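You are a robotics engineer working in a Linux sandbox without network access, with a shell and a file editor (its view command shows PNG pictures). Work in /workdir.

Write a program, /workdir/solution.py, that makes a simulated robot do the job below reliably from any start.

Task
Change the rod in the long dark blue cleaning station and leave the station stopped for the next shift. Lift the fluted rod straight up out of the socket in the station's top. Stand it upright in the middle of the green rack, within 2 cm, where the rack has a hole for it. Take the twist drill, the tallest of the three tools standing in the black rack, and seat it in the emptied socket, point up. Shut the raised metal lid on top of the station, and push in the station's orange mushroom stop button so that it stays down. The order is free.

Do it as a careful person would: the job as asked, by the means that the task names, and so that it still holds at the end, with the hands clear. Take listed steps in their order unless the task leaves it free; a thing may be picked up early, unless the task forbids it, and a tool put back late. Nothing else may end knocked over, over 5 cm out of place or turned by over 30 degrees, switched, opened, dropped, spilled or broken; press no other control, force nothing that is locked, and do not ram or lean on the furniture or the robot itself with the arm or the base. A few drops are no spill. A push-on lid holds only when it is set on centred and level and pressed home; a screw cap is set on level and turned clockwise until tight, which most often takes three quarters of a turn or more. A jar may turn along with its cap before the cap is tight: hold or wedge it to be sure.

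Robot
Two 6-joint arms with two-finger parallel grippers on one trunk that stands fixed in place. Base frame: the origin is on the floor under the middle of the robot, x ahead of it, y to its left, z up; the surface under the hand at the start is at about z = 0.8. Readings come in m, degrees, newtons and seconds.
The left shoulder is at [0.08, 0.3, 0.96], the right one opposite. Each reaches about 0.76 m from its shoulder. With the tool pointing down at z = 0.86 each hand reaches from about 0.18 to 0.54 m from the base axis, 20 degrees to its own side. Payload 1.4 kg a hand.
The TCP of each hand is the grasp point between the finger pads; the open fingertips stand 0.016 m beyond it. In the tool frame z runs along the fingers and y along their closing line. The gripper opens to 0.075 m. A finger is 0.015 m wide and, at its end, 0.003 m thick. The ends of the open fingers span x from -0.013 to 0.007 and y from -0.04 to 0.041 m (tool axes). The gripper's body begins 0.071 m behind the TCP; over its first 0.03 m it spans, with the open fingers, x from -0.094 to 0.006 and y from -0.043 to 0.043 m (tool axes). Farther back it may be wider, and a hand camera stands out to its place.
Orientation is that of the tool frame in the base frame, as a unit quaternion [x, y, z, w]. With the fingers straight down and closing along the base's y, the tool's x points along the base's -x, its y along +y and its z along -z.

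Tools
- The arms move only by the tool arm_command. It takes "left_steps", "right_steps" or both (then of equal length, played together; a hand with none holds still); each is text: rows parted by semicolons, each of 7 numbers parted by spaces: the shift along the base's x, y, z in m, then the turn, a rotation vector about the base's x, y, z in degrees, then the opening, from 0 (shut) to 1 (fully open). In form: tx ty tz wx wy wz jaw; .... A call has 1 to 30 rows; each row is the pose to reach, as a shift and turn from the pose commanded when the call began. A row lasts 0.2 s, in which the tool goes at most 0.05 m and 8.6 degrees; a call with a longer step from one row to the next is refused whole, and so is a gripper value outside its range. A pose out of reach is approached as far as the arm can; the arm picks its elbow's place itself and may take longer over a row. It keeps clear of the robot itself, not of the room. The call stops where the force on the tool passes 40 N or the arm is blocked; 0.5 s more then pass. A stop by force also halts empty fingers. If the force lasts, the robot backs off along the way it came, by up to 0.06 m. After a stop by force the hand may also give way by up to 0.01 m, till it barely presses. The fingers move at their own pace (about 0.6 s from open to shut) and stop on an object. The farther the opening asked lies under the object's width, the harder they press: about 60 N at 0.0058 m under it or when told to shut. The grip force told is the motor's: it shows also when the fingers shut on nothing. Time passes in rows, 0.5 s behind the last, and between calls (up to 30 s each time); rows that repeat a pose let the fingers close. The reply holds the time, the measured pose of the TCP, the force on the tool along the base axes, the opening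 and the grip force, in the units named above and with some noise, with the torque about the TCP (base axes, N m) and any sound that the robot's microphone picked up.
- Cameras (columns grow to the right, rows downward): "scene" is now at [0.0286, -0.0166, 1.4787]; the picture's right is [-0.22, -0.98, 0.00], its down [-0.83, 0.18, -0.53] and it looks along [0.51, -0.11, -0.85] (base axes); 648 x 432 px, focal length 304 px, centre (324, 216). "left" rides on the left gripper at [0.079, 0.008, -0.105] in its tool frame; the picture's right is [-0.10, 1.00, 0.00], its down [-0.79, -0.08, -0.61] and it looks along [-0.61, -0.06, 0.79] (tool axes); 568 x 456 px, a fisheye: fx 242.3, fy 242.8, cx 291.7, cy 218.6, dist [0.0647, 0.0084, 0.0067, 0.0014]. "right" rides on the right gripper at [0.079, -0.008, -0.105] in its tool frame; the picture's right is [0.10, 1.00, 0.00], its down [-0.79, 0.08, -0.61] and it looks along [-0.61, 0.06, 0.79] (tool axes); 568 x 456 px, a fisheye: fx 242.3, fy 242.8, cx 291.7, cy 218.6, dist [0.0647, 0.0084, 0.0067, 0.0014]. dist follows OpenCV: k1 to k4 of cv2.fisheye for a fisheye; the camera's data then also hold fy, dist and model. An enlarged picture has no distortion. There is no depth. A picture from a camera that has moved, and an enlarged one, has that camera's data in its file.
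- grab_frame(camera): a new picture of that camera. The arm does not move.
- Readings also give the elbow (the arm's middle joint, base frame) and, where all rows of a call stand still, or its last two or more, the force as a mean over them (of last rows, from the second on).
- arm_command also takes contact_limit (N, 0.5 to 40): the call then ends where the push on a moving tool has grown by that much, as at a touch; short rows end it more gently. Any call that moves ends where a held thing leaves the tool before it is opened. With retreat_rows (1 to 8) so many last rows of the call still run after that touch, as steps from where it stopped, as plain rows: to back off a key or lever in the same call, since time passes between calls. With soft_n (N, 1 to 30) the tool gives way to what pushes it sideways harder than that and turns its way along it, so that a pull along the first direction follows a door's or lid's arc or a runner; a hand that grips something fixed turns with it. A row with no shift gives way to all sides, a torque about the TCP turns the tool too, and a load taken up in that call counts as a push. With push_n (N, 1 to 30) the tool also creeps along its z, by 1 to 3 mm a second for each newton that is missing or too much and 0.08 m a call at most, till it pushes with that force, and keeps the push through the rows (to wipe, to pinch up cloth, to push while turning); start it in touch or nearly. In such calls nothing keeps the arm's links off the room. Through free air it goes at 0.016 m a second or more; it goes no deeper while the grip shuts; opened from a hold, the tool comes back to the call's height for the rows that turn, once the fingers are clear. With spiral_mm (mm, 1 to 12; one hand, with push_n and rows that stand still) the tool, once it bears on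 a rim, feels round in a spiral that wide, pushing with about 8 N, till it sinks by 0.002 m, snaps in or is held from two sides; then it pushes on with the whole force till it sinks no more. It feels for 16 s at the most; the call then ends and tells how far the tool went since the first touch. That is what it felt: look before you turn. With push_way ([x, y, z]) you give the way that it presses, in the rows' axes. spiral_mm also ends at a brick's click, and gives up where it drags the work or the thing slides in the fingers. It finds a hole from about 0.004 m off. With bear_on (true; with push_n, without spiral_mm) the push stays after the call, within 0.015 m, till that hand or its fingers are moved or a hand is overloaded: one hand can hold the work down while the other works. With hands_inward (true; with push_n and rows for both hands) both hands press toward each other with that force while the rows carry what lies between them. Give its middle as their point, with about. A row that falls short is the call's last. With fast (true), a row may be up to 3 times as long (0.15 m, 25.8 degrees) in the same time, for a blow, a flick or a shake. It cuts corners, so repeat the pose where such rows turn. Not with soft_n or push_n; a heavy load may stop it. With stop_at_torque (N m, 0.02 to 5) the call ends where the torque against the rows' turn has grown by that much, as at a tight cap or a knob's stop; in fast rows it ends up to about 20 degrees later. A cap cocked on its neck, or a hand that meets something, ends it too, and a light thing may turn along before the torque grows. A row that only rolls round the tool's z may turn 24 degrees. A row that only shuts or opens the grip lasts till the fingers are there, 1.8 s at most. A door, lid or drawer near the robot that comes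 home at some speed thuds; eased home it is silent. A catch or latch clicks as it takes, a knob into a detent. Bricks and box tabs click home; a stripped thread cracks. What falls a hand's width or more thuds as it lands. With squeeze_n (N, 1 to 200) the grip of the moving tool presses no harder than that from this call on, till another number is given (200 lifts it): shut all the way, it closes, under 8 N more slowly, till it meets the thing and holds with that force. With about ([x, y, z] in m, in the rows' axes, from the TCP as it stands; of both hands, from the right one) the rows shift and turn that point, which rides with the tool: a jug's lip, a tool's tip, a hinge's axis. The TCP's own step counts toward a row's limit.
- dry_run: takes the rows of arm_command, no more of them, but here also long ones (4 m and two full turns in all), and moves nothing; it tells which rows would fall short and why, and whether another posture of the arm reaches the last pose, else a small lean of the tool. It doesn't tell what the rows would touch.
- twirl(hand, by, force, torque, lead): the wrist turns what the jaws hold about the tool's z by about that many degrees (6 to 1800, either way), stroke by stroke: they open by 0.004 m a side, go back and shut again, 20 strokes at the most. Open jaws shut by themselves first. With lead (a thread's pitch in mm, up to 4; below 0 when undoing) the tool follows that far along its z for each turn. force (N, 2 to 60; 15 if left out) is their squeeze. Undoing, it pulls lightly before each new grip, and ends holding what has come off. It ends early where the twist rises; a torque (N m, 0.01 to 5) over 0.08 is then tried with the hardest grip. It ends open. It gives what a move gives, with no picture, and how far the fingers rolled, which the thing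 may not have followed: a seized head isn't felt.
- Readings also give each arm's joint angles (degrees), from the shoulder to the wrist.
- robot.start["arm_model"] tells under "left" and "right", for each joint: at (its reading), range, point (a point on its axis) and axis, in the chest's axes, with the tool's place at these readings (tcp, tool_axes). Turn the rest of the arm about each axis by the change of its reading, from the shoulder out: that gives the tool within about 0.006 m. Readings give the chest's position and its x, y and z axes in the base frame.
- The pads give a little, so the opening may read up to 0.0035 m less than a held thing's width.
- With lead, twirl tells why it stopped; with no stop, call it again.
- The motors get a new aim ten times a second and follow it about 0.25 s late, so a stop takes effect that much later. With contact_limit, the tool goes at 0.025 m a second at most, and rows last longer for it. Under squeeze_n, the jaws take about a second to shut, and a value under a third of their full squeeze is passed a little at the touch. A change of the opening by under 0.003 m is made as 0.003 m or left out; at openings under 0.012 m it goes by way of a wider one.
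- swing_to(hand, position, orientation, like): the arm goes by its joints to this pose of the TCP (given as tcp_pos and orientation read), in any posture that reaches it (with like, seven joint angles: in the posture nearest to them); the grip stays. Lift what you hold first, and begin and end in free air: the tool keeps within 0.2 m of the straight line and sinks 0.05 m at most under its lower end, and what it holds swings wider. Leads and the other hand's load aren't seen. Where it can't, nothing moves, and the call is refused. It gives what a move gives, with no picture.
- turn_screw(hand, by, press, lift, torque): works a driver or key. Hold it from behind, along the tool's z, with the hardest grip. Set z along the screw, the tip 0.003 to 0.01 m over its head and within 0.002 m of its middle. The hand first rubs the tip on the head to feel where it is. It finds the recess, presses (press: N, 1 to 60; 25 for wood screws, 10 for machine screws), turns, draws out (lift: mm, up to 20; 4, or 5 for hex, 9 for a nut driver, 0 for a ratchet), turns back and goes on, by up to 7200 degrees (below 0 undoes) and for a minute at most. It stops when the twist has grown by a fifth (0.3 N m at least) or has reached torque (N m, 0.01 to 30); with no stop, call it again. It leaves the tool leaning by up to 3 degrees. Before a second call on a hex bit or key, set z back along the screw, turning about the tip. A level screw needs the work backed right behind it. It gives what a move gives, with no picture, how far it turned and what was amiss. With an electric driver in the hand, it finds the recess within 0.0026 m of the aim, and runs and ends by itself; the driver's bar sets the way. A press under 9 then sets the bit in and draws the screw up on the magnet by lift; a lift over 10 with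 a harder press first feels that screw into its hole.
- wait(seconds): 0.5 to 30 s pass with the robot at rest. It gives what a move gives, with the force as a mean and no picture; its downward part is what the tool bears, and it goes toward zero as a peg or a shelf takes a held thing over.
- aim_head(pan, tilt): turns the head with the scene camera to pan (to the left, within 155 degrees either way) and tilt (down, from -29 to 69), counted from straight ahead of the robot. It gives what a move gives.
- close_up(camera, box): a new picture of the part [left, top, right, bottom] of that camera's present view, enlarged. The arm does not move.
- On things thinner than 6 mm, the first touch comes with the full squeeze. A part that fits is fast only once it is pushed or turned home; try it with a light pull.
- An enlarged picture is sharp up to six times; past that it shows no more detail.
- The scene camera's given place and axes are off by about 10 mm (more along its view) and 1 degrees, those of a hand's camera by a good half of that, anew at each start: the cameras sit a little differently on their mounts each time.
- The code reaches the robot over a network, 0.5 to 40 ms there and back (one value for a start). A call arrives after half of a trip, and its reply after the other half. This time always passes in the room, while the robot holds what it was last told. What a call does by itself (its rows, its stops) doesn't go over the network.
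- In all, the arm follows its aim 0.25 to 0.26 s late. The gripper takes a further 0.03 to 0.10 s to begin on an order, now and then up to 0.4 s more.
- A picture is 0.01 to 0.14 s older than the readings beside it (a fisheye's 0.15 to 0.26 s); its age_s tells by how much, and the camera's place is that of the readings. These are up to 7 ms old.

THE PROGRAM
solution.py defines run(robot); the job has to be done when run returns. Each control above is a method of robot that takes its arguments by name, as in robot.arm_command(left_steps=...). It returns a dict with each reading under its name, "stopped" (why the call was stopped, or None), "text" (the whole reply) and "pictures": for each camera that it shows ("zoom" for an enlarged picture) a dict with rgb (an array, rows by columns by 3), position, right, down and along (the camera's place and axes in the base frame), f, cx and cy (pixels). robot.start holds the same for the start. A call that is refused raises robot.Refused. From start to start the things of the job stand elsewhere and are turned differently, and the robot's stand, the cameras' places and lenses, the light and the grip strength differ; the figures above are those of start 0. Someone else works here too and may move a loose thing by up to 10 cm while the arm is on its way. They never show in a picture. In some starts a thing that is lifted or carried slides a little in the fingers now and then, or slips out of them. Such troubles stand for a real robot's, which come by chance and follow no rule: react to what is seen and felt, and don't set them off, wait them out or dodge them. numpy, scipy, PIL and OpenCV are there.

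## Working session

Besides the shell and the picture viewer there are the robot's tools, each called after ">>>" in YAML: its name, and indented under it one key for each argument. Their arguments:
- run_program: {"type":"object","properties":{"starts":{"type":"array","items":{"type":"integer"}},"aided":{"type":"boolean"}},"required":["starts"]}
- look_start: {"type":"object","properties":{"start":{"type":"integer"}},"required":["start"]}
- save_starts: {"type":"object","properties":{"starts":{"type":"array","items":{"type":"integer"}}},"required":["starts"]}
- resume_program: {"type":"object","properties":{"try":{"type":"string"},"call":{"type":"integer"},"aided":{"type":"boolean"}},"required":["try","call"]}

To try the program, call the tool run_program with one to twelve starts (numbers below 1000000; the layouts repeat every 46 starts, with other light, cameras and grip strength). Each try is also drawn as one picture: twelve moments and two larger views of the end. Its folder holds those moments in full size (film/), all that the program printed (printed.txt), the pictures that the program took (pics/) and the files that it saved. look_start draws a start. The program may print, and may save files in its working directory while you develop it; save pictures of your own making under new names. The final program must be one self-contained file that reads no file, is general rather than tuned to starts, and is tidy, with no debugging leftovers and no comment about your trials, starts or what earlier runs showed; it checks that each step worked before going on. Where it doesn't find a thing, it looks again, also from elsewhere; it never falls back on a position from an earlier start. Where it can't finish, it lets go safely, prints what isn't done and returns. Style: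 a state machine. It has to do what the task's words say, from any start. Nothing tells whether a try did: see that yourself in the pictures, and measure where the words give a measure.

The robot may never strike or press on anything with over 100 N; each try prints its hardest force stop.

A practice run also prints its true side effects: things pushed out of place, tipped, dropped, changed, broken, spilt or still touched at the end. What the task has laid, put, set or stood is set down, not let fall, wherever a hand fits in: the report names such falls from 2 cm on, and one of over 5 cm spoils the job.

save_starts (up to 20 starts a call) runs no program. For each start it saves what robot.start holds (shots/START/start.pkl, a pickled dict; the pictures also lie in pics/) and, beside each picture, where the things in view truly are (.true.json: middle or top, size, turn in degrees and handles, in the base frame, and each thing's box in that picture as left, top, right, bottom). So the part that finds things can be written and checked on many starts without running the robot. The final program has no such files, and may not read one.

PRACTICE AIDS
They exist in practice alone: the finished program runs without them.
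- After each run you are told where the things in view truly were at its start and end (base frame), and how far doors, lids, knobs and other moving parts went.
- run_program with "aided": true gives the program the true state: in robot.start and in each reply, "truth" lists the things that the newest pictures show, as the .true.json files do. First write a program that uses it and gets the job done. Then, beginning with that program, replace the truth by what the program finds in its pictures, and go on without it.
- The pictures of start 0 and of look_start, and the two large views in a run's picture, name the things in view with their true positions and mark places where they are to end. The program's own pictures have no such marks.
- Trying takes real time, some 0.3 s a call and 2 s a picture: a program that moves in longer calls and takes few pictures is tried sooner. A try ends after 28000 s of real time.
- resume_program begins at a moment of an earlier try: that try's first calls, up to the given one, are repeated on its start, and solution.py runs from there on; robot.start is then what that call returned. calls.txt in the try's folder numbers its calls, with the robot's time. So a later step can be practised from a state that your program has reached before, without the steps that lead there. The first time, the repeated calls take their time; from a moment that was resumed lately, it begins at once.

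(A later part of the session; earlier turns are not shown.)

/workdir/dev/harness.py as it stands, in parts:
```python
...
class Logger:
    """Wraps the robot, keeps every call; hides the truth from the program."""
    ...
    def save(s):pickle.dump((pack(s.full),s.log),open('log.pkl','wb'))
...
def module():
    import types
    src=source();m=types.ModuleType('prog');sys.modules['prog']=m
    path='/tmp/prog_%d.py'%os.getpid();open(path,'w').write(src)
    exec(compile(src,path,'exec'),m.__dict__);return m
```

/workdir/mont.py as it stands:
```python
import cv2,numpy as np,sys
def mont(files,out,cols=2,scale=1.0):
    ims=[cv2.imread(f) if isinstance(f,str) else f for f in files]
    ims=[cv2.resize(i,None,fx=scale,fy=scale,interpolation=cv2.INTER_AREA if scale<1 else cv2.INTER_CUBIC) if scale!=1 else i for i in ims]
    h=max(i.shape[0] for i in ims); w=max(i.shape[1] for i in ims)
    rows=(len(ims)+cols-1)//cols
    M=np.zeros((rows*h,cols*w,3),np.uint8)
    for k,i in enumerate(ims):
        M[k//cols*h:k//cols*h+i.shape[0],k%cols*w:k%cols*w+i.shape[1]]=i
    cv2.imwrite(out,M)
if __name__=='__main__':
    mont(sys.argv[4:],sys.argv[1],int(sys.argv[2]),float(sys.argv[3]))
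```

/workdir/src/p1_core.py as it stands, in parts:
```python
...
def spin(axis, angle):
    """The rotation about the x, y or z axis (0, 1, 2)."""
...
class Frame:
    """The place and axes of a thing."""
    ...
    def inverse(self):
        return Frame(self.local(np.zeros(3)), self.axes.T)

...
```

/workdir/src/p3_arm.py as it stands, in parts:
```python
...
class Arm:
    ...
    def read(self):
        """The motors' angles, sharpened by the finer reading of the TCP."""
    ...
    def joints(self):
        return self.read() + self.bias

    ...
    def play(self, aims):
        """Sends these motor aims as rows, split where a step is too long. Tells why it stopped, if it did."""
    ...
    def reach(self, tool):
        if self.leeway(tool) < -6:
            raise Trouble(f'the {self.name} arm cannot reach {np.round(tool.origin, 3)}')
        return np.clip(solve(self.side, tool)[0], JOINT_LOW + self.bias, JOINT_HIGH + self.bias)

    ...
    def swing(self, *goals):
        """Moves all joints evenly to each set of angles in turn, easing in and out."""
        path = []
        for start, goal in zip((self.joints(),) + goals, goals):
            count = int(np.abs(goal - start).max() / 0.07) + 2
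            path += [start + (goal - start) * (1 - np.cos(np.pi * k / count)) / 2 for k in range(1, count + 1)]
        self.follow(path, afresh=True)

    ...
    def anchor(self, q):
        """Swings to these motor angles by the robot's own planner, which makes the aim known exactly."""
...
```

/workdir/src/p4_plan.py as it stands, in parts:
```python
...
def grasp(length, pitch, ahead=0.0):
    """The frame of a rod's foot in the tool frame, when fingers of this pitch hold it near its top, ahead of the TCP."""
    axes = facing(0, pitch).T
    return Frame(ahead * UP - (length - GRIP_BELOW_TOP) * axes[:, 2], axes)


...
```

```bash
cd /workdir; cat src/p2_vision.py; cat dev/harness.py; cat dev/show.sh; cat solution.py; ls runs | tail -20
```

```text
# The racks: spacing of the holes, their bore and chamfer, and the height of the top.
PITCH, BORE, CHAMFER, RACK_TOP = 0.038, 0.0055, 0.0008, TABLE + 0.034

# The station: height of its top, the ring round the socket, the stop button with its disc, and the
# socket's place as seen from that button along the station's own axes.
STATION_TOP = TABLE + 0.0745
RING_RADIUS, RING_WALL = 0.01255, 0.0004
DISC_RADIUS, CAP_RADIUS, CAP_HEIGHT, CAP_TRAVEL = 0.036, 0.0213, 0.03, 0.006
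BUTTON_TO_SOCKET = np.array([0.046, 0.398, 0.0])

ROD_RADIUS, ROD_CHAMFER = 0.005, 0.0005
FINGERTIPS = np.array([[0.004, -0.039, 0.016], [0.004, 0.039, 0.016]])

# Colour blends that tell a thing from its surroundings.
BRIGHT = np.array([0.33, 0.34, 0.33])
GREY_ON_BLUE = np.array([1.0, 0.0, -0.75])
YELLOW = np.array([0.3, 0.7, -1.0])
ORANGE = np.array([1.0, -1.0, 0.0])

# How far a frame may be off along and about its own axes.
LOOSE = np.array([0.03, 0.03, 0.03, 0.1, 0.1, 0.3])
FROM_HEAD = np.array([0.1, 0.1, 0.01, 0.01, 0.01, 0.3])
TIGHT = np.array([0.002, 0.004, 0.002, 0.02, 0.004, 0.02])


def circle(count):
    angles = np.arange(count) * 2 * np.pi / count
    return np.stack([np.cos(angles), np.sin(angles), np.zeros(count)], 1)


def overhead(view, frame, half, cell):
    """The picture laid onto a frame's x-y plane: colours, what the picture covers, and local places."""
    along = [np.arange(-h, h + cell / 2, cell) for h in np.broadcast_to(half, 2)]
    local = np.stack(np.meshgrid(*along, [0.0], indexing='ij'), -1)[:, :, 0]
    pixels = view.project(frame(local))
    return view.sample(pixels), view.shows(pixels), local


def mean_under(image, mask):
    return cv2.filter2D(image.astype(np.float32), -1, (mask / mask.sum()).astype(np.float32))


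def peaks(score, apart, least):
    """Indices of the local maxima of a score, the best first."""
    found = np.argwhere((score == ndimage.maximum_filter(score, apart)) & (score > least))
    return found[np.argsort(-score[tuple(found.T)])]


def settle(frame, misses, spread, scale, guess=None):
    """The frame near this one that makes misses(frame) small; spread is how far it may be off."""
    hop = frame.inverse() * (guess or frame)
    fit = least_squares(lambda x: np.r_[misses(frame.moved(x * spread)), x * scale],
                        np.r_[hop.origin, rotvec(hop.axes)] / spread, loss='soft_l1', f_scale=scale, max_nfev=40)
    return frame.moved(fit.x * spread)


def outward(view, frame, points, tangents):
    """Pixels of the points of an anticlockwise outline, and its outward normals there."""
    pixels = view.project(frame(points))
    along = unit(view.project(frame(points + 1e-4 * tangents)) - pixels)
    return pixels, along[..., ::-1] * [-1, 1]


def edge_offsets(view, pixels, normals, reach, contrast):
    """How far along each normal the strongest edge lies, in pixels, and its strength; zero for none."""
    offsets = np.arange(-reach - 3, reach + 3.1, 0.5)
    across = pixels[:, None] + normals[:, None] * offsets[:, None]
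    strip = np.mean([view.sample(across + k * normals[:, None, ::-1] * [-1, 1]) for k in (-1, 0, 1)], 0)
    strength = contrast(2 * ndimage.gaussian_filter1d(strip, 2.0, axis=1, order=1)[:, 6:-6])
    top = strength.argmax(1)
    inner = np.clip(top, 1, strength.shape[1] - 2)
    before, peak, after = (strength[np.arange(len(top)), inner + k] for k in (-1, 0, 1))
    shift = 0.5 * (after - before) / np.maximum(2 * peak - before - after, 1e-6)
    return offsets[inner + 6] + np.clip(shift, -1, 1) * 0.5, peak * (top == inner)


def fit_outline(view, frame, outline, contrast, reach, spread):
    """Fits a thing to its outline in a picture. Gives its frame, and which points of the outline were seen.

    outline(eye) gives points and tangents in the thing's frame; contrast rates a colour change outward.
    The search goes by reach across, up and along the line of sight.
    """
    points, tangents = outline(frame.local(view.camera.origin))
    pixels, normals = outward(view, frame, points, tangents)
    way = frame(points.mean(0)) - view.camera.origin
    sight, across = unit(way), unit(np.cross(frame.up, way))
    pixel = np.linalg.norm(way) / view.focal[0]
    blur = max(1.2, max(reach[:2]) / pixel / 20)
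    steps = np.array([1, 1, 1.5 * view.focal[0] / np.ptp(pixels, axis=0).max()]) * pixel * blur
    counts = (np.array(reach) / steps).astype(int)
    shifts = np.stack(np.meshgrid(*[np.arange(-n, n + 1) for n in counts]), -1).reshape(-1, 3) * steps
    shifts = shifts @ [across, np.cross(sight, across), sight]
    smooth = copy.copy(view)
    smooth.rgb = cv2.GaussianBlur(view.rgb, (0, 0), blur)
    scores = []
    for some in np.array_split(shifts, len(shifts) // 2000 + 1):
        trial = view.project(frame(points) + some[:, None])
        change = smooth.sample(trial + normals * blur) - smooth.sample(trial - normals * blur)
        scores.append(np.sqrt(np.maximum(contrast(change), 0) * view.shows(trial)).mean(1))
    fitted = frame.shifted(shifts[np.argmax(np.concatenate(scores))])
    for window in (2 * blur + 2, 3, 2.5):
        points, tangents = outline(fitted.local(view.camera.origin))
        pixels, normals = outward(view, fitted, points, tangents)
        offset, strength = edge_offsets(view, pixels, normals, window, contrast)
        seen = view.shows(pixels) & (strength > max(1.0, 0.15 * np.percentile(strength, 80)))
        found = pixels + normals * offset[:, None]

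        def misses(trial):
            return np.sum((view.project(trial(points)) - found) * normals, 1) * seen

        fitted = settle(frame, misses, spread, 0.4, fitted)
    return fitted, seen & (np.abs(misses(fitted)) < 0.8)


def brighter(change):
    return change @ BRIGHT


def disc_outline(radius):
    def outline(eye):
        spokes = circle(72)
        return spokes * radius - RING_WALL * np.outer(spokes @ eye > 0, UP), np.cross(UP, spokes)
    return outline


def rod_outline(eye, low, high):
    """Both flanks of an upright rod between two heights, then the near side of its lower end."""
    toward, aside = np.arctan2(eye[1], eye[0]), np.arccos(ROD_RADIUS / np.hypot(eye[0], eye[1]))
    heights = np.linspace(low + 0.0012, high, 20)
    angles = toward + np.r_[np.repeat([aside, -aside], 20), np.linspace(-1, 1, 20)]
    spokes = np.c_[np.cos(angles), np.sin(angles), np.zeros(60)]
    radii = np.repeat([ROD_RADIUS, ROD_RADIUS - ROD_CHAMFER], [40, 20])
    points = spokes * radii[:, None] + np.outer(np.r_[heights, heights, np.full(20, low)], UP)
    return points, np.vstack([np.repeat([UP, -UP], 20, 0), np.cross(UP, spokes[40:])])


def fit_foot(view, foot, play):
    """Where a held rod's foot is, which may have slid and swung by play; None if it is not made out.

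    The rod mirrors the plain surface under it, darker; its width there tells its distance.
    """
    fitted, seen = fit_outline(view, foot, lambda eye: rod_outline(eye, 0.0, 0.01), brighter,
                               (0.003, play, play), np.array([play, 0.003, play, 0.002, 1e-5, 1e-5]))
    print('DBG foot', seen.reshape(3, -1).mean(1), np.round(1000 * foot.local(fitted.origin), 1))
    return fitted.origin if seen.reshape(3, -1).mean(1).min() > 0.3 else None


def stands_in(view, mouth):
    """Whether the picture shows the flanks of a rod that stands in a hole."""
    _, seen = fit_outline(view, mouth, lambda eye: [part[:40] for part in rod_outline(eye, 0.003, 0.014)],
                          brighter, (0.0015, 0, 0), np.array([0.001, 0.001, 1e-4, 0.02, 0.002, 1e-4]))
    print('DBG stands', seen.reshape(2, -1).mean(1))
    return seen.reshape(2, -1).mean(1).min() > 0.5


def dark_spots(view, frame, half):
    """Hole-sized dark spots on a frame's plane: local places and the colour round each."""
    cell = 0.001
    colour, seen, local = overhead(view, frame, half, cell)
    shade = np.log(colour.max(-1) + 6)
    across, down = np.mgrid[-12:13, -12:13] * cell
    radius, angle = np.hypot(across, down) / (BORE + CHAMFER), np.arctan2(down, across)
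    ring = (radius > 1.3) & (radius < 1.8)
    around = np.sort([mean_under(shade, ring & (np.cos(angle - k * np.pi / 4) > 0.9)) for k in range(8)], 0)
    score = (around[0] + around[1]) / 2 - mean_under(shade, radius < 0.62)
    found = tuple(peaks(score * ndimage.binary_erosion(seen, iterations=8), 15, 0.18)[:80].T)
    return local[found], mean_under(colour, ring)[found]


def greenness(colour):
    return (colour[..., 1] - np.maximum(colour[..., 0], colour[..., 2])) / (colour[..., 1] + 10)


def match_grid(spots, columns, rows, slack):
    """The best grid of holes among the spots: which spots, and their cells counted from the middle."""
    best = (0.0, [], [])
    flat = spots[:, :2]
    terms = np.c_[flat, np.ones(len(flat))]
    last = np.array([columns - 1, rows - 1])
    for corner in flat:
        steps = flat - corner
        near = steps[np.abs(np.log(np.linalg.norm(steps, axis=1) / PITCH + 1e-9)) < slack]
        for a, b in itertools.permutations(near, 2):
            if (a[0] * b[1] - a[1] * b[0]) < np.cos(1.2 * slack) * np.linalg.norm(a) * np.linalg.norm(b):
                continue
            cells = steps @ np.linalg.inv([a, b])
            for tolerance in (0.2, 0.25, 0.2):
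                whole = np.round(cells)
                hit = (np.linalg.norm(cells - whole, axis=1) < tolerance) & (np.abs(whole).max(1) <= 3)
                cells = terms @ np.linalg.lstsq(terms[hit], whole[hit], rcond=None)[0]
            worth = hit * (1 - 2 * np.linalg.norm(cells - whole, axis=1))
            for start in itertools.product(range(1 - columns, 1), range(1 - rows, 1)):
                index = whole - start
                inside = hit & (index >= 0).all(1) & (index <= last).all(1)
                if worth[inside].sum() > best[0] and (np.ptp(index[inside], axis=0) == last).all():
                    best = (worth[inside].sum(), np.flatnonzero(inside), index[inside] - last / 2)
    return best[1:]


class Rack:
    """A block with a grid of holes. Its frame lies in the middle of its top; tools maps holes to heights."""

    top, depth, rim = RACK_TOP, 0.026, BORE

    def __init__(self, name, rows, green):
        self.name, self.rows, self.green = name, rows, green
        self.holes = np.array([[i - 1, j - (rows - 1) / 2, 0] for i in range(3) for j in range(rows)]) * PITCH
        self.half = np.array([3, rows]) * PITCH / 2 + 0.001
        self.frame, self.tools, self.overview = None, {}, None

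    def find(self, view, near, half, slack, spread):
        """The rack's frame if the picture shows it within half of the frame near, else None."""
        spots, colours = dark_spots(view, near, half)
        spots = spots[(greenness(colours) > 0.1) == self.green]
        used, cells = match_grid(spots, 3, self.rows, slack)
        if len(used) < self.rows + 3:
            return None
        model, places = np.c_[cells * PITCH, np.zeros(len(cells))], spots[used]
        product = (model - model.mean(0)).T @ (places - places.mean(0))
        angle = np.arctan2(product[0, 1] - product[1, 0], product[0, 0] + product[1, 1])
        frame = Frame(near(places.mean(0) - spin(2, angle) @ model.mean(0)), near.axes @ spin(2, angle))
        pixels = view.project(near(places))
        frame = settle(frame, lambda f: (view.project(f(model)) - pixels).ravel(), spread, 1.0)
        if np.median(np.linalg.norm(view.meet(pixels, frame) - model, axis=1)) > 0.002:
            return None
        alike = np.pi / 2 if self.rows == 3 else np.pi
        return frame * Frame(np.zeros(3), spin(2, -alike * np.round(angle / alike)))

    def outline(self, eye):
        """The edge of each hole's dark part: its bore, or its rim where that hides the chamfer."""
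        spokes = circle(16)
        hidden = ((eye - self.holes) @ spokes.T > eye[2])[..., None]
        points = self.holes[:, None] + spokes * BORE + CHAMFER * np.where(hidden, spokes, -UP)
        return points.reshape(-1, 3), np.tile(np.cross(UP, spokes), (len(self.holes), 1))

    def refine(self, view, near, reach, spread):
        """The frame fitted to the holes in the picture, or None if they don't bear it out."""
        frame, seen = fit_outline(view, near, self.outline, brighter, reach, spread)
        print('DBG holes', seen.reshape(-1, 16).sum(1), np.round(1000 * near.local(frame.origin), 1))
        return frame if (seen.reshape(-1, 16).mean(1) > 0.6).sum() >= 4 else None

    def measure_tools(self, views):
        """Tells the height of what stands in each hole from pictures taken from different sides.

        A tool breaks up the plain ground over its hole in each of them, and ends in a tip that glints.
        """
        heights, offsets = np.arange(0.014, 0.095, 0.001), np.linspace(-0.0065, 0.0065, 27)
        self.tools = {}
        for index, hole in enumerate(self.holes):
            busy, glint = [], []
            for view, frame in views:
                aside = unit(np.cross(UP, frame.local(view.camera.origin) - hole))
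                pixels = view.project(frame(hole + heights[:, None, None] * UP + offsets[:, None] * aside))
                shade = ndimage.gaussian_filter(np.log(view.sample(pixels) @ BRIGHT + 15), 0.7)
                core = ndimage.uniform_filter1d(shade[:, 8:-8].mean(1), 5)
                shown = view.shows(pixels).all(1)
                busy.append(np.where(shown, np.ptp(shade, axis=1), np.inf))
                glint.append(np.where(shown, core - np.roll(core, 11), np.inf))
            filled = np.cumsum(np.where(np.min(busy, 0) > 0.2, 1, -2)).argmax()
            if filled > 18:
                self.tools[index] = heights[18 + np.min(glint, 0)[18:filled + 1].argmax()] + 0.003


class Socket:
    """The socket in the station's top, known by the steel ring round it. Its frame has the station's axes."""

    name, top, depth, rim = 'socket', STATION_TOP, 0.0185, RING_RADIUS
    holes = np.zeros((1, 3))

    def __init__(self):
        self.frame, self.tools = None, {}

    @staticmethod
    def fit(view, near, reach, spread):
        def contrast(change):
            return -change @ GREY_ON_BLUE + 0.3 * np.linalg.norm(change, axis=-1)

        frame, seen = fit_outline(view, near, disc_outline(RING_RADIUS), contrast, reach, spread)
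        print('DBG ring', round(seen.mean(), 2), np.round(1000 * near.local(frame.origin), 1))
        return Frame(frame.origin, align(near.up, frame.up) @ near.axes), seen.mean()

    def refine(self, view, near, reach, spread):
        """The frame fitted to the ring in the picture, or None if it doesn't bear it out."""
        frame, share = self.fit(view, near, reach, spread)
        return frame if share > 0.5 else None

    def find(self, view, near, half, spread):
        """The ring's frame within half of the frame near, or None."""
        cell = 0.001
        colour, seen, local = overhead(view, near, half + 0.02, cell)
        across, down = np.mgrid[-20:21, -20:21] * cell
        radius, angle = np.hypot(across, down) / RING_RADIUS, np.arctan2(down, across)
        grey, steps = colour @ GREY_ON_BLUE, []
        for k in range(8):
            sector = np.cos(angle - k * np.pi / 4) > 0.9
            steps.append(mean_under(grey, sector & (abs(radius - 0.75) < 0.13))
                         - mean_under(grey, sector & (abs(radius - 1.35) < 0.2)))
        score = np.sort(steps, 0)[1:4].mean(0) * seen
        fits = [self.fit(view, Frame(near(local[tuple(index)]), near.axes), (0.002, 0.002, 0.02), spread)
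                for index in peaks(score, 15, 5)[:3]]
        frame, share = max(fits, key=lambda fit: fit[1], default=(None, 0))
        return frame if share > 0.6 else None


def yellowish(colour):
    red, green, blue = np.moveaxis(colour, -1, 0)
    return (blue < 0.8 * green) & (green > 0.75 * red) & (red > 0.8 * green) & (green > 90)


def find_button(view, near, half, spread):
    """The frame of the yellow disc under the orange stop button within half of the frame near, or None."""
    cell = 0.003
    colour, seen, local = overhead(view, near, np.add(half, 0.06), cell)
    red, green, blue = np.moveaxis(colour, -1, 0)
    radius = np.hypot(*np.mgrid[-29:30, -29:30]) * cell

    def share(mask, low, high):
        ring = (radius >= low) & (radius < high)
        return mean_under(mask & seen, ring) / np.maximum(mean_under(seen, ring), 0.5)

    score = (share(yellowish(colour), 0.02, 0.035) * share(blue > 1.1 * red, 0.042, 0.052)
             * (share((red > 1.2 * green) & (red > 1.4 * blue) & (red > 110), 0, 0.085) > 0.02))
    for index in peaks(score, 15, 0.15)[:2]:
        frame, rim = fit_outline(view, Frame(near(local[tuple(index)]), near.axes), disc_outline(DISC_RADIUS),
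                                 lambda change: -change @ YELLOW, (0.012, 0.012, 0.03), spread)
        print('DBG disc', round(rim.mean(), 2), round(score[tuple(index)], 2))
        if rim.mean() > 0.45:
            return Frame(frame.origin, align(near.up, frame.up) @ near.axes)
    return None


def cap_height(view, disc):
    """How high the top of the orange cap stands over its disc, from the cap's far outline."""
    rim = circle(48) * CAP_RADIUS
    rim = rim[rim @ unit(disc.local(view.camera.origin) * [1, 1, 0]) < -0.5 * CAP_RADIUS]
    heights = np.arange(0.012, 0.036, 0.0002)
    orange = view.sample(view.project(disc(rim + heights[:, None, None] * UP))) @ ORANGE
    return heights[np.argmin(ndimage.gaussian_filter1d(orange.mean(1), 2, order=1))]


def station_turn(view, button):
    """The station's turn about the vertical, from the front edge of its blue body."""
    near = Frame(button + [-0.05, 0.3, 0])
    colour, seen, local = overhead(view, near, (0.2, 0.3), 0.004)
    blue = (colour[..., 2] > 1.45 * colour[..., 0] + 4) & (colour[..., 2] > colour[..., 1]) & seen
    blue = ndimage.binary_opening(blue, np.ones((3, 3)))
    front = local[blue.argmax(0), np.arange(blue.shape[1])][blue.any(0)]
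    if len(front) < 40:
        return 0.0
    gap = len(front) // 2
    steps = front[gap:] - front[:-gap]
    return -np.median(np.arctan2(steps[:, 0], steps[:, 1]))


def find_fingertips(shade, middle):
    """Pixels of the open fingertips left and right of a column, where shade is 1 for the ground; or None."""
    labels, _ = ndimage.label(ndimage.binary_opening(shade < 0.65, np.ones((3, 3))))
    lower = labels[-len(labels) // 3:]
    sizes = np.bincount(lower.ravel(), minlength=labels.max() + 1)
    rows, columns = np.nonzero((labels > 0) & (sizes[labels] > 500))
    tips = []
    for side in (columns < middle, columns > middle):
        if not side.any():
            return None
        tips.append([columns[side & (rows <= rows[side].min() + 3)].mean(), rows[side].min()])
    return np.array(tips)
import pickle,os,sys,json,numpy as np,cv2,glob,time
np.set_printoptions(precision=4,suppress=True,linewidth=170)
class Logger:
    """Wraps the robot, keeps every call; hides the truth from the program."""
    def __init__(s,robot):
        s.robot=robot;s.Refused=robot.Refused;s.log=[];s.full=robot.start
        s.start={k:v for k,v in robot.start.items() if k!='truth'};s.truth={}
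        s.note(robot.start)
    def note(s,r):
        T=r.get('truth') or []
        if isinstance(T,dict):T=T['things']
        for t in T:s.truth[t['name']]=t
    def __getattr__(s,name):
        def f(**kw):
            try:r=getattr(s.robot,name)(**kw)
            except s.Refused as e:
                s.log.append((name,kw,('refused',str(e))));raise
            s.log.append((name,kw,pack(r)));s.note(r)
            return {k:v for k,v in r.items() if k!='truth'}
        return f
    def save(s):pickle.dump((pack(s.full),s.log),open('log.pkl','wb'))
def pack(r):
    r=dict(r);r['pictures']={c:{**p,'rgb':cv2.imencode('.png',p['rgb'],[cv2.IMWRITE_PNG_COMPRESSION,1])[1]} for c,p in r.get('pictures',{}).items()};return r
def unpack(r):
    r=dict(r);r['pictures']={c:{**p,'rgb':cv2.imdecode(p['rgb'],1)} for c,p in r['pictures'].items()};return r
def load(run):
    return pickle.load(open(run+'/log.pkl','rb'))
class End(BaseException):pass
class Replay:
    class Refused(Exception):pass
    def __init__(s,run):
        st,s.log=load(run);s.start=unpack(st);s.i=0;s.truth={};s.note(st)
    note=Logger.note
    def __getattr__(s,name):
        def f(**kw):
            if s.i>=len(s.log) or s.log[s.i][0]!=name:raise End(f'call {s.i+1} {name} vs {s.log[s.i][0] if s.i<len(s.log) else None}')
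            r=s.log[s.i][2];s.i+=1
            if isinstance(r,tuple):raise s.Refused(r[1])
            s.note(r);return unpack(r)
        return f
def source():
    return '\n\n'.join(open(f).read() for f in sorted(glob.glob('/workdir/src/p*.py')))
def module():
    import types
    src=source();m=types.ModuleType('prog');sys.modules['prog']=m
    path='/tmp/prog_%d.py'%os.getpid();open(path,'w').write(src)
    exec(compile(src,path,'exec'),m.__dict__);return m
#!/bin/bash
# show.sh run-glob pattern
for d in /workdir/runs/$1; do echo "== $(basename $d)"; grep -v "^ \|Traceback" $d/dbg.txt | sed 's/DBG //' | grep -E "$2" | cut -c1-${3:-130}; done
import sys; sys.path.insert(0,'/workdir/dev')
from harness import *
import traceback, builtins
P=module()
def run(robot):
    robot=Logger(robot);out=open('dbg.txt','w');open('prog.py','w').write(source())
    def pr(*a):
        builtins.print(len(robot.log),*a,file=out,flush=True)
        if not str(a[0]).startswith('DBG'):builtins.print(*a)
    P.print=pr
    try: P.run(robot)
    except Exception as e: traceback.print_exc(file=out);out.flush();print('EXC',repr(e))
    finally: robot.save()
014_start20
014_start22
014_start25
014_start7
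015_start1
015_start8
016_start1
016_start8
017_start1
017_start8
018_start1
018_start12
018_start2
018_start8
019_start1
019_start12
019_start2
019_start25
019_start27
019_start5
```

```bash
cd /workdir; dev/show.sh '019_start5' 'state|seek|gauge|seat|pushed|held|put|plan|pick|stands|:' 120 | tail -90
```

```text
56 lid -0.095 ['heard: click']
57 state choose_rod
57 state take_piece
57 plan [ 6.8 10.2 10.   9.8  9.5  8.5  2.5  6.5  6.2] 0
63 pick [-1.2 -0.1 11.1] [-0.1  0.3]
65 pick [1.5 0.4 3.9] [-0.8  0.3]
67 pick [0.4 0.2 0.9] [-0.5  0.5]
69 held 0.009 [82.3 -0.2 33.6] [-0.927 -0.009 -0.375]
73 state set_piece
76 tools green rack {0: 0.047, 7: 0.036}
76 put 10.0 -58
81 gauge [-1.2  2.3 19.8] [-0.3  0.5]
84 gauge [ 1.5 -2.1  8.8] [-0.3  0.4]
84 seek [ 1.5 -2.1  8.8] [-0.3  0.4] 0
86 seek [1.6 1.  7.4] [-0.3  0. ] 0
88 seek [-1.4  0.   4.1] [0.7 0.2] 0
90 seek [-0.8  1.4  0. ] [ 0.6 -0. ] 0
92 seek [-0.5  1.4 -0. ] [ 0.6 -0.3] 0
94 seek [-0.7  0.3  1. ] [0.6 0.1] 0
96 seek [-0.8 -1.  -0.3] [ 0.4 -0.3] 1
98 seek [ 1.6 -0.5 -0.3] [-0.1 -0.4] 2
100 seek [ 1.7 -0.1 -0.2] [-0.  -0.4] 2
102 seek [-3.3  0.6  0.2] [ 1.2 -0.7] 2
104 seek [-2.5 -1.5 -0.1] [ 1.  -0.5] 2
106 seek [-1.6 -1.3  1. ] [ 0.7 -0.4] 2
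108 seek [0.1 1.4 2.6] [ 0.3 -1. ] 2
110 seek [0.1 0.4 2.6] [ 0.3 -1. ] 2
114 gauge [ 0.5 -3.2  6.5] [0.2 0.4]
114 seek [ 0.5 -3.2  6.5] [0.2 0.4] 0
116 seek [-0.8  0.4  6.2] [0.8 0.3] 0
118 seek [-1.3 -0.4  3.7] [1.1 0.9] 0
120 seek [-1.6  2.4 -0.3] [1.3 0.2] 0
122 seek [-2.   1.6  0.6] [1.3 0.2] 0
124 seek [-1.9  1.   3. ] [1.3 0.1] 0
126 seek [-3.  -1.8 -0.2] [1.5 0.7] 0
128 seek [-2.8 -1.4 -0.2] [1.6 0.8] 0
130 seek [-2.4  1.4  0.6] [1.6 0.5] 0
132 seek [-2.8 -1.6  1.8] [1.7 1.1] 0
134 seek [-2.8 -0.8  2.3] [1.8 1. ] 0
136 seek [-1.8  0.6 -0.5] [2.  0.6] 0
138 seek [-1.4  0.8 -0.5] [1.9 0.7] 1
140 seek [ 0.8  1.7 -0.5] [1.5 0.6] 2
144 gauge [-3.3 -2.   1.5] [2.5 1. ]
147 gauge [-4.9 -0.3  7.9] [2.6 0.4]
147 seek [-4.9 -0.3  7.9] [2.6 0.4] 0
149 seek [ 1.1 -0.9  4.5] [0.9 0.4] 0
151 seek [1.3 0.4 2.8] [0.8 0.3] 0
153 seek [ 2.1  1.3 -0.3] [0.5 0.1] 0
155 seek [ 1.4 -1.8 -0. ] [0.4 0. ] 0
157 seek [ 2.1 -0.2  1.8] [ 0.3 -0.5] 0
159 seek [ 0.7 -0.6 -2.5] [0.4 0.1] 0
161 seek [ 1.1  0.3 -5.5] [0.3 0.2] 1
161 seat [ 1.1  0.3 -5.5]
162 seat [  1.2   0.2 -10.1]
163 seat [  1.1   0.  -15.9]
164 seat [  1.3  -0.2 -20.6]
165 seat [  1.1   0.1 -25.3]
166 pushed [  0.6   0.1 -26.9]
171 stands [1. 1.]
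172 state next_piece
172 state choose_drill
175 tools black rack {2: 0.048, 5: 0.062, 9: 0.047}
175 state take_piece
175 plan [ 10.1  10.2  10.    7.6   1.3  -4.9 -11.1  -0.3  -6.8] 42
181 pick [-1.3 -0.8  9.2] [0.1 0.1]
183 pick [ 0.6  2.2 -2.6] [ 0.5 -0.6]
185 pick [ 1.2 -1.2  2.5] [0.1 0.6]
187 pick [-0.1 -0.5  0.4] [0.2 0.6]
189 held 0.0087 [71.4  0.6 29.7] [-0.922 -0.012 -0.386]
194 state set_piece
201 put 11.8 -2
206 gauge [-5.7  2.7 19.3] [2.  0.1]
209 gauge [-3.1  0.7  2. ] [1.3 0.5]
212 gauge [ 2.8  0.4 12.6] [-0.9 -0.6]
212 seek [ 2.8  0.4 12.6] [-0.9 -0.6] 0
214 seek [ 2.1  0.3 11.5] [-0.9 -0.6] 0
216 seek [-0.7 -0.1  7.1] [-0.2 -0.6] 0
218 seek [-0.5 -0.2  6. ] [-0.3 -0.6] 0
220 seek [-1.5 -0.3 -0.1] [-0.2 -0.6] 0
222 seek [ 1.8 -0.3 -0.7] [-1.  -0.6] 1
224 seek [ 0.7 -0.4 -0.4] [-1.1 -0.7] 1
226 seek [-0.4  0.3 -5. ] [-1.  -0.7] 2
226 seat [-0.4  0.3 -5. ]
227 seat [ -0.5   0.1 -10.2]
228 seat [ -0.3   0.4 -14.6]
229 seat [ -0.5   0.4 -19. ]
230 pushed [ -0.6   0.5 -21.6]
235 stands [1. 1.]
236 state next_piece
236 state finish
```

```bash
cd /workdir; cat dev/an18.py; cat dev/an16.py; cat dev/rep.py; cat dev/an19.py | head -50
```

```text
from rep import *
import io,contextlib
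of=P.Arm.follow;lines=[]
def follow(self,path,afresh=False):
    q0=self.joints();lag0=self.aim-self.read()-self.lead(q0)
    of(self,path,afresh)
    e=self.joints()-path[-1];t=self.tool().origin-self.tool(path[-1]).origin
    lines.append((self.rig.robot.i,f"{self.name[0]} {'S' if afresh else 'L'} n{len(path):2d} move {np.degrees(path[-1]-q0).round(1)} err {np.degrees(e).round(1)} tcp {(1000*t).round(0)} aim-read {np.degrees(self.aim-self.read()).round(1)} load {self.load}"))
P.Arm.follow=follow
with contextlib.redirect_stdout(io.StringIO()):replay(sys.argv[1])
for i,l in lines:
    if int(sys.argv[2])<=i<=int(sys.argv[3]):print(i,l)
from walk import *
run=sys.argv[1];a,b=int(sys.argv[2]),int(sys.argv[3]);key=sys.argv[4]
st,log=load('/workdir/runs/'+run);last=None
for i in range(a-1,b):
    n,kw,r=log[i]
    if isinstance(r,tuple):continue
    t=r.get('truth') or [];t=t['things'] if isinstance(t,dict) else t
    s=[f"{x['name'][:8]} {x.get('centre')} tilt {x.get('tilt')} yaw {x.get('yaw')}" for x in t if any(k in x['name'] for k in key.split(','))]
    h='right' if 'right' in str(kw) else 'left'
    print(i+1,n[:5],r.get(h+'_tcp_pos'),r.get(h+'_grip_width'),r.get('stopped') or '',s if s!=last else '');last=s
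from walk import *
import builtins,traceback
def replay(run,hook=None):
    r=Replay('/workdir/runs/'+run);P.print=lambda *a:builtins.print(r.i,*a)
    job=P.Job(r);state=job.begin
    try:
        while state:
            name=state.__name__;state=state()
            if hook:hook(job,name,r)
    except (End,Trouble) as e:
        print('END',e)
        if hook:hook(job,'end',r)
    return job,r
if __name__=='__main__':
    def hook(job,name,r):
        print(name,r.i)
        if job.socket:
            T=r.truth
            print('  socket',job.socket.origin-T['station rod socket']['top'],job.socket.up,'green',job.green.frame.origin-T['finished rod rack']['centre'],'black',job.black.frame.origin-T['incoming rod rack']['centre'])
        print('  ',[(a.mount*1000).round(1) for a in job.arms],[np.degrees(a.bias).round(1) for a in job.arms])
    for run in sys.argv[1:]:replay(run,hook)
# collect (aim, read) after every arm_command from the logs alone
from walk import *
def collect(run):
    st,log=load('/workdir/runs/'+run);rig=Fake();rig.robot=Fake();rig.robot.start=unpack(st);rig.readings=dict(st)
    arms={h:Arm(rig,h) for h in('left','right')};cmd={};out=[];T={}
    for i,(n,kw,r) in enumerate(log):
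        if isinstance(r,tuple) or n not in('arm_command','swing_to'):continue
        h=kw.get('hand') or [k for k in kw if k.endswith('_steps')][0][:-6];a=arms[h]
        q0=a.read();t0=rig.readings['clock'];rig.readings.update(r);q=a.read()
        if n=='swing_to':cmd[h]=Frame(kw['position'],Rotation.from_quat(kw['orientation']).as_matrix());continue
        if h not in cmd:continue
        rows=np.array([[float(v) for v in row.split()] for row in kw[h+'_steps'].split(';')]);c0=cmd[h]
        aims=np.array([solve(a.side,c0)[0]]+[solve(a.side,Frame(c0.origin+w[:3],turn(np.radians(w[3:6]))@c0.axes))[0] for w in rows])
        w=rows[-1];cmd[h]=Frame(c0.origin+w[:3],turn(np.radians(w[3:6]))@c0.axes)
        if r['stopped']:cmd[h]=a.tool();continue
        out.append(dict(run=run,i=i+1,side=a.side,q0=q0,q=q,aims=aims,dt=r['clock']-t0,width=r[h+'_grip_width'],F=np.array(r[h+'_ft_force']),M=np.array(r[h+'_wrist_torque'])))
    return out
if __name__=='__main__':
    D=sum([collect(os.path.basename(r)) for p in sys.argv[1:] for r in sorted(glob.glob('/workdir/runs/'+p))],[])
    pickle.dump(D,open('/workdir/dev/moves.pkl','wb'));print(len(D))
    for d in D:
        if np.abs(d['aims'][-1]-d['aims'][0]).max()<1e-4 and d['run'][-2:] in('t2','t5') :print(d['run'],d['i'],round(d['dt'],1),'lag0',np.degrees(d['aims'][0]-d['q0']).round(2),'moved',np.degrees(d['q']-d['q0']).round(2))
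```

```bash
cd /workdir; cp solution.py dev/wrapper.py; cat dev/walk.py; cat > solution.py <<'E'
import sys; sys.path.insert(0,'/workdir/dev')
from harness import *
import traceback, builtins
P=module()
def run(robot):
    robot=Logger(robot);out=open('dbg.txt','w')
    def pr(*a): builtins.print(*a,file=out,flush=True)
    P.print=pr
    try: exp(robot,pr)
    except Exception as e: traceback.print_exc(file=out);out.flush();print('EXC',repr(e))
    finally: robot.save()
def exp(robot,pr):
    rig=P.Rig(robot);arm=P.Arm(rig,'left');R=np.radians
    arm.swing(arm.joints() + R([0, -12, -10, 5, 0, 0]))
    arm.anchor(R([40, -20, 100, -15, 0, 0]))
    held=P.grasp(0.1,20)
    for name,foot,head in (('rack',[0.42,0.2,0.96],-70),('stretch',[0.725,0.2,1.04],-8)):
        tool=P.Frame(foot,P.spin(2,R(head)))*held.inverse()
        q=arm.reach(tool);pr(name,np.degrees(q).round(1))
        arm.swing(q+R([-3,-3,-3,-3,-3,-3]));arm.swing(q)
        for kick in (0,1):
            for j,step in ((0,.04),(5,.12),(1,.04),(3,.1)):
                e=np.eye(6)[j]
                arm.play([arm.aim+R(0.3*k*e) for k in (1,2,3,3)])
                seq=[];a0=arm.read();f0=(arm.tool()*held).origin
                for k in range(14):
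                    aim=arm.aim+R(step*e)
                    arm.play(([aim-R([0,.6,0,0,0,0])] if kick else [aim])+[aim,aim])
                    seq.append(np.degrees(arm.read()-a0))
                seq=np.array(seq)
                pr(' kick',kick,'J',j+1,'step',step,(seq[:,j]/step).round(1),'others',np.abs(np.delete(seq,j,1)).max(0).round(2))
E
```

```text
import sys; sys.path.insert(0,'/workdir/dev');sys.path.insert(0,'/workdir')
from harness import *
P=module();globals().update({k:v for k,v in P.__dict__.items() if not k.startswith('__')})
from mont import mont
class Fake:pass
def walk(run):
    """yields (call number, name, kw, view, arms, truth) for each picture"""
    st,log=load(run);rig=Fake();rig.robot=Fake();rig.robot.start=unpack(st);rig.readings=dict(st)
    arms={h:Arm(rig,h) for h in('left','right')};T={}
    def note(r):
        t=r.get('truth') or [];t=t['things'] if isinstance(t,dict) else t
        for x in t:T[x['name']]=x
    note(st)
    for i,(n,kw,r) in enumerate(log):
        if isinstance(r,tuple):continue
        rig.readings.update(r);note(r)
        for c,p in unpack(r)['pictures'].items():
            v=View(p);h=kw['camera']
            if h in arms:
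                a=arms[h];v=v.carried(a.tool()*Frame(a.mount)*a.tool(a.read()).inverse())
            yield i+1,h,kw,v,arms,T
def bgr(v):return np.ascontiguousarray(v.rgb[...,::-1].astype(np.uint8))
def dots(im,px,c=(0,0,255),r=1):
    for p in np.reshape(px,(-1,2)):
        if np.abs(p).max()<5000:cv2.circle(im,tuple(np.round(p*16).astype(int)),int(r*16),c,-1,cv2.LINE_AA,4)
    return im
```

>>> run_program:
  starts: [1]
  aided: true

```text
start 1: the program ran to its end; ended at 148 s after 124 calls; force stops 0; side effects: none; picture: runs/020_start1/film.png
truly, at the start (base frame, m): fluted ball-nose rod middle [0.742, 0.061, 0.906], turned 0.0 degrees; finished rod rack middle [0.28, 0.128, 0.817], turned 49.0 degrees; carbide drill middle [0.366, -0.119, 0.852], turned 141.0 degrees; station rod socket top [0.742, 0.061, 0.856], turned 0.0 degrees; demagnetiser lid middle [0.764, 0.01, 0.946], turned to 105.0 degrees (shut 0.0, open 105.0); station emergency stop middle [0.696, -0.337, 0.899], slid to 0.0 (shut 0.0, open 0.006); thick end mill middle [0.451, 0.348, 0.81], turned -90.0 degrees; red rod tray middle [0.451, 0.36, 0.808], turned 0.0 degrees; green rod tray middle [0.451, 0.22, 0.808], turned 0.0 degrees; grey rod tray middle [0.535, -0.32, 0.808], turned 0.0 degrees; carbide rod blank middle [0.535, -0.358, 0.809], turned -90.0 degrees; short end mill middle [0.334, 0.131, 0.844], turned 49.0 degrees; short end mill middle [0.404, -0.119, 0.844], turned -125.0 degrees; incoming rod rack middle [0.366, -0.1, 0.817], turned 0.0 degrees; short end mill middle [0.328, -0.081, 0.844], turned 47.0 degrees
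truly, at the end (base frame, m): fluted ball-nose rod middle [0.742, 0.061, 0.906], turned 0.0 degrees; finished rod rack middle [0.28, 0.128, 0.817], turned 49.0 degrees; carbide drill middle [0.366, -0.119, 0.852], turned 141.0 degrees; station rod socket top [0.742, 0.061, 0.856], turned 0.0 degrees; demagnetiser lid middle [0.764, 0.01, 0.946], turned to 105.0 degrees (shut 0.0, open 105.0); station emergency stop middle [0.696, -0.337, 0.899], slid to 0.0 (shut 0.0, open 0.006); grey rod tray middle [0.535, -0.32, 0.808], turned 0.0 degrees; carbide rod blank middle [0.535, -0.358, 0.809], turned -90.0 degrees; short end mill middle [0.404, -0.119, 0.844], turned -125.0 degrees; incoming rod rack middle [0.366, -0.1, 0.817], turned 0.0 degrees; short end mill middle [0.334, 0.131, 0.844], turned 49.0 degrees; green rod tray middle [0.451, 0.22, 0.808], turned 0.0 degrees; short end mill middle [0.328, -0.081, 0.844], turned 47.0 degrees; thick end mill middle [0.451, 0.348, 0.81], turned -90.0 degrees; red rod tray middle [0.451, 0.36, 0.808], turned 0.0 degrees
truly, parts that move: demagnetiser lid turns from 0 (shut) to 105 (open) degrees: 105 at the start, 105 to 105 on the way, 105 at the end; station emergency stop slides from 0 (shut) to 6 (open) mm: 0 at the start, 0 to 0 on the way, 0 at the end
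EXC Trouble('the left arm cannot reach [0.725 0.2   1.128]')
```

```bash
cd /workdir; cat $(ls -d runs/* | tail -1)/dbg.txt
```

```text
rack [  6.    0.2 107.3  39.   65.8  54. ]
 kick 0 J 1 step 0.04 [ 0.   0.4  2.2  3.3  3.7  4.4 10.4 10.4 10.4 13.1 16.1 16.1 15.9 16.3] others [0.31 0.1  0.82 0.12 0.79]
 kick 0 J 6 step 0.12 [-0.1 -0.1 -0.1 -0.1 -0.1 -0.1  7.5  7.5  7.5  7.5  7.5  7.4  7.4  7.4] others [0.1  0.05 0.11 0.78 0.05]
 kick 0 J 2 step 0.04 [ 7.6  7.6  7.8 10.  10.3 10.3 17.1 17.1 17.  17.  16.7 17.  17.  20.6] others [0.03 0.1  0.34 0.03 0.39]
 kick 0 J 4 step 0.1 [ 0.   0.3  2.9  2.8  8.3  8.3  8.3 10.3 14.1 14.2 21.2 21.1 21.1 21.1] others [0.05 0.32 0.38 0.02 0.7 ]
 kick 1 J 1 step 0.04 [-0.8  4.3  6.1  5.5  6.   5.5  6.4  6.3  6.3 10.6 10.7 10.9 12.1 16. ] others [0.18 0.32 0.82 0.06 0.5 ]
 kick 1 J 6 step 0.12 [ 0.1  1.8  1.7  1.8  7.6 10.9 12.6 13.4 13.4 15.1 13.4 15.1 15.1 15. ] others [0.09 0.06 0.05 0.82 0.03]
 kick 1 J 2 step 0.04 [ 0.3  3.6  4.2  5.   4.6  6.1  6.3  8.8  8.7 10.  10.1 10.7 10.1 10.2] others [0.08 0.11 0.51 0.03 0.5 ]
 kick 1 J 4 step 0.1 [ 5.4  8.3  9.1  9.2 11.1 11.9 13.4 14.5 18.7 18.4 19.1 21.4 24.4 26.3] others [0.12 0.21 0.06 0.03 0.39]
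Traceback (most recent call last):
  File "solution.py", line 9, in run
    try: exp(robot,pr)
         ~~~^^^^^^^^^^
  File "solution.py", line 19, in exp
    q=arm.reach(tool);pr(name,np.degrees(q).round(1))
  File "/tmp/prog_4542.py", line 754, in reach
    raise Trouble(f'the {self.name} arm cannot reach {np.round(tool.origin, 3)}')
prog.Trouble: the left arm cannot reach [0.725 0.2   1.128]
```

```bash
cd /workdir; python3 - <<'E'
s=open('solution.py').read()
i=s.index("    held=P.grasp")
s=s[:i]+'''    held=P.grasp(0.1,20)
    for name,foot,head in (('rack',[0.42,0.2,0.96],-60),('stretch',[0.69,0.2,1.02],-8)):
        tool=P.Frame(foot,P.spin(2,R(head)))*held.inverse()
        q=arm.reach(tool);pr(name,np.degrees(q).round(1))
        arm.swing(q+R([-3,-3,-3,-3,-3,-3]));arm.swing(q)
        for j,step in ((0,.04),(5,.12),(1,.04),(3,.1)):
            e=np.eye(6)[j]
            arm.anchor(arm.aim+R(0.9*e))
            seq=[];a0=arm.read();t0=rig.readings['clock']
            for k in range(12):
                arm.anchor(arm.aim+R(step*e))
                seq.append(np.degrees(arm.read()-a0))
            seq=np.array(seq)
            pr(' swing J',j+1,'step',step,(seq[:,j]/step).round(1),'others',np.abs(np.delete(seq,j,1)).max(0).round(2),'dt',round((rig.readings['clock']-t0)/12,1),'lag',np.degrees(arm.aim-arm.read()).round(2))
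    pr(rig.readings['text'])
'''
open('solution.py','w').write(s)
E
```

```text
(no output)
```

>>> run_program:
  starts: [1]
  aided: true

```text
start 1: the program ran to its end; ended at 92 s after 110 calls; force stops 0; side effects: none; picture: runs/021_start1/film.png
truly, at the start (base frame, m): fluted ball-nose rod middle [0.742, 0.061, 0.906], turned 0.0 degrees; finished rod rack middle [0.28, 0.128, 0.817], turned 49.0 degrees; carbide drill middle [0.366, -0.119, 0.852], turned 141.0 degrees; station rod socket top [0.742, 0.061, 0.856], turned 0.0 degrees; demagnetiser lid middle [0.764, 0.01, 0.946], turned to 105.0 degrees (shut 0.0, open 105.0); station emergency stop middle [0.696, -0.337, 0.899], slid to 0.0 (shut 0.0, open 0.006); thick end mill middle [0.451, 0.348, 0.81], turned -90.0 degrees; red rod tray middle [0.451, 0.36, 0.808], turned 0.0 degrees; green rod tray middle [0.451, 0.22, 0.808], turned 0.0 degrees; grey rod tray middle [0.535, -0.32, 0.808], turned 0.0 degrees; carbide rod blank middle [0.535, -0.358, 0.809], turned -90.0 degrees; short end mill middle [0.334, 0.131, 0.844], turned 49.0 degrees; short end mill middle [0.404, -0.119, 0.844], turned -125.0 degrees; incoming rod rack middle [0.366, -0.1, 0.817], turned 0.0 degrees; short end mill middle [0.328, -0.081, 0.844], turned 47.0 degrees
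truly, at the end (base frame, m): fluted ball-nose rod middle [0.742, 0.061, 0.906], turned 0.0 degrees; finished rod rack middle [0.28, 0.128, 0.817], turned 49.0 degrees; carbide drill middle [0.366, -0.119, 0.852], turned 141.0 degrees; station rod socket top [0.742, 0.061, 0.856], turned 0.0 degrees; demagnetiser lid middle [0.764, 0.01, 0.946], turned to 105.0 degrees (shut 0.0, open 105.0); station emergency stop middle [0.696, -0.337, 0.899], slid to 0.0 (shut 0.0, open 0.006); grey rod tray middle [0.535, -0.32, 0.808], turned 0.0 degrees; carbide rod blank middle [0.535, -0.358, 0.809], turned -90.0 degrees; short end mill middle [0.404, -0.119, 0.844], turned -125.0 degrees; incoming rod rack middle [0.366, -0.1, 0.817], turned 0.0 degrees; short end mill middle [0.328, -0.081, 0.844], turned 47.0 degrees; green rod tray middle [0.451, 0.22, 0.808], turned 0.0 degrees; thick end mill middle [0.451, 0.348, 0.81], turned -90.0 degrees; red rod tray middle [0.451, 0.36, 0.808], turned 0.0 degrees; short end mill middle [0.334, 0.131, 0.844], turned 49.0 degrees
truly, parts that move: demagnetiser lid turns from 0 (shut) to 105 (open) degrees: 105 at the start, 105 to 105 on the way, 105 at the end; station emergency stop slides from 0 (shut) to 6 (open) mm: 0 at the start, 0 to 0 on the way, 0 at the end
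```

```bash
cd /workdir; cat $(ls -d runs/* | tail -1)/dbg.txt
```

```text
rack [  4.4  -8.1 118.1  20.1  58.   35.6]
 swing J 1 step 0.04 [-1.  -0.7 -0.7 -0.7  4.4  4.4  4.4  4.4  7.5 10.3 10.9 10.8] others [0.03 0.07 0.25 0.08 0.31] dt 0.7 lag [0.22 0.04 0.21 0.3  0.27 0.22]
 swing J 6 step 0.12 [-1.7 -0.9 -0.9 -0.9 -0.9 -0.8 -0.8 -0.8  9.1  9.1  9.1  9.2] others [0.05 0.05 0.2  0.4  0.02] dt 0.7 lag [ 0.2   0.03 -0.02 -0.25  0.29  0.25]
 swing J 2 step 0.04 [-0.1 -0.2 -0.2  0.   0.   0.8  0.9  7.   7.   7.   7.   7.9] others [0.06 0.05 0.07 0.03 0.01] dt 0.7 lag [ 0.16  0.61  0.07 -0.3   0.26  0.26]
 swing J 4 step 0.1 [ 0.1  4.9  4.9  4.9  4.6  9.7  9.7  9.8  9.8  9.8 17.9 17.8] others [0.04 0.24 0.05 0.01 0.3 ] dt 0.7 lag [ 0.13  0.35  0.07 -0.27  0.26 -0.04]
stretch [-9.3 38.2 50.9 20.9 -1.2 -0.4]
 swing J 1 step 0.04 [-0.   3.1  3.1  3.3  3.1  4.8  6.6  6.8  8.8  8.8 12.1 12.1] others [0.18 0.79 0.85 0.21 0.1 ] dt 0.7 lag [ 0.19  0.42 -0.41  0.37  0.07  0.1 ]
 swing J 6 step 0.12 [-0.  -0.   1.6  1.6  4.1  4.1  5.8  5.8  8.3  8.3 10.  10. ] others [0.09 0.08 0.1  0.12 0.02] dt 0.7 lag [ 0.13  0.39 -0.21 -0.06  0.08  0.44]
 swing J 2 step 0.04 [-0.2 -1.1  4.7  4.1  4.2  4.2  2.6  2.8  3.3  2.6  4.4  4.3] others [0.04 0.58 0.38 0.09 0.2 ] dt 0.7 lag [ 0.18  1.01 -0.53  0.2   0.17  0.14]
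 swing J 4 step 0.1 [ 0.   0.   2.9  3.   3.   9.7  9.8  8.4  8.4  8.5 16.7 15.6] others [0.04 0.39 0.44 0.09 0.1 ] dt 0.7 lag [ 0.12  0.43 -0.1   0.07  0.08  0.04]
clock: 92.0
left_tcp_pos: [0.6902, 0.218, 1.0744]
left_orientation: [0.068, 0.841, -0.018, 0.536]
left_ft_force: [-3.2, 1.3, -1.2]
left_wrist_torque: [-0.04, -0.03, -0.02]
left_grip_width: 0.075
left_finger_force: 0.1
left_joint angles: [7.9, 40.0, 0.0, 51.5, 23.5, 91.1, -2.1]
left_elbow: [0.248, 0.2739, 1.162]
right_tcp_pos: [0.3977, -0.3025, 0.8846]
right_orientation: [0.0, 1.0, -0.002, 0.003]
right_ft_force: [1.0, 0.2, -0.8]
right_wrist_torque: [-0.02, 0.01, 0.0]
right_grip_width: 0.075
right_finger_force: 0.1
right_joint angles: [-0.3, 26.7, 0.0, 93.3, 59.7, 90.2, -0.3]
right_elbow: [0.199, -0.3011, 1.196]
chest position: [-0.0003, -0.0001, 0.9602]
chest axes: [[1.0, 0.0, 0.0], [0.0, 1.0, 0.0], [0.0, 0.0, 1.0]]
head pan, tilt: [1.4, 60.4]
```

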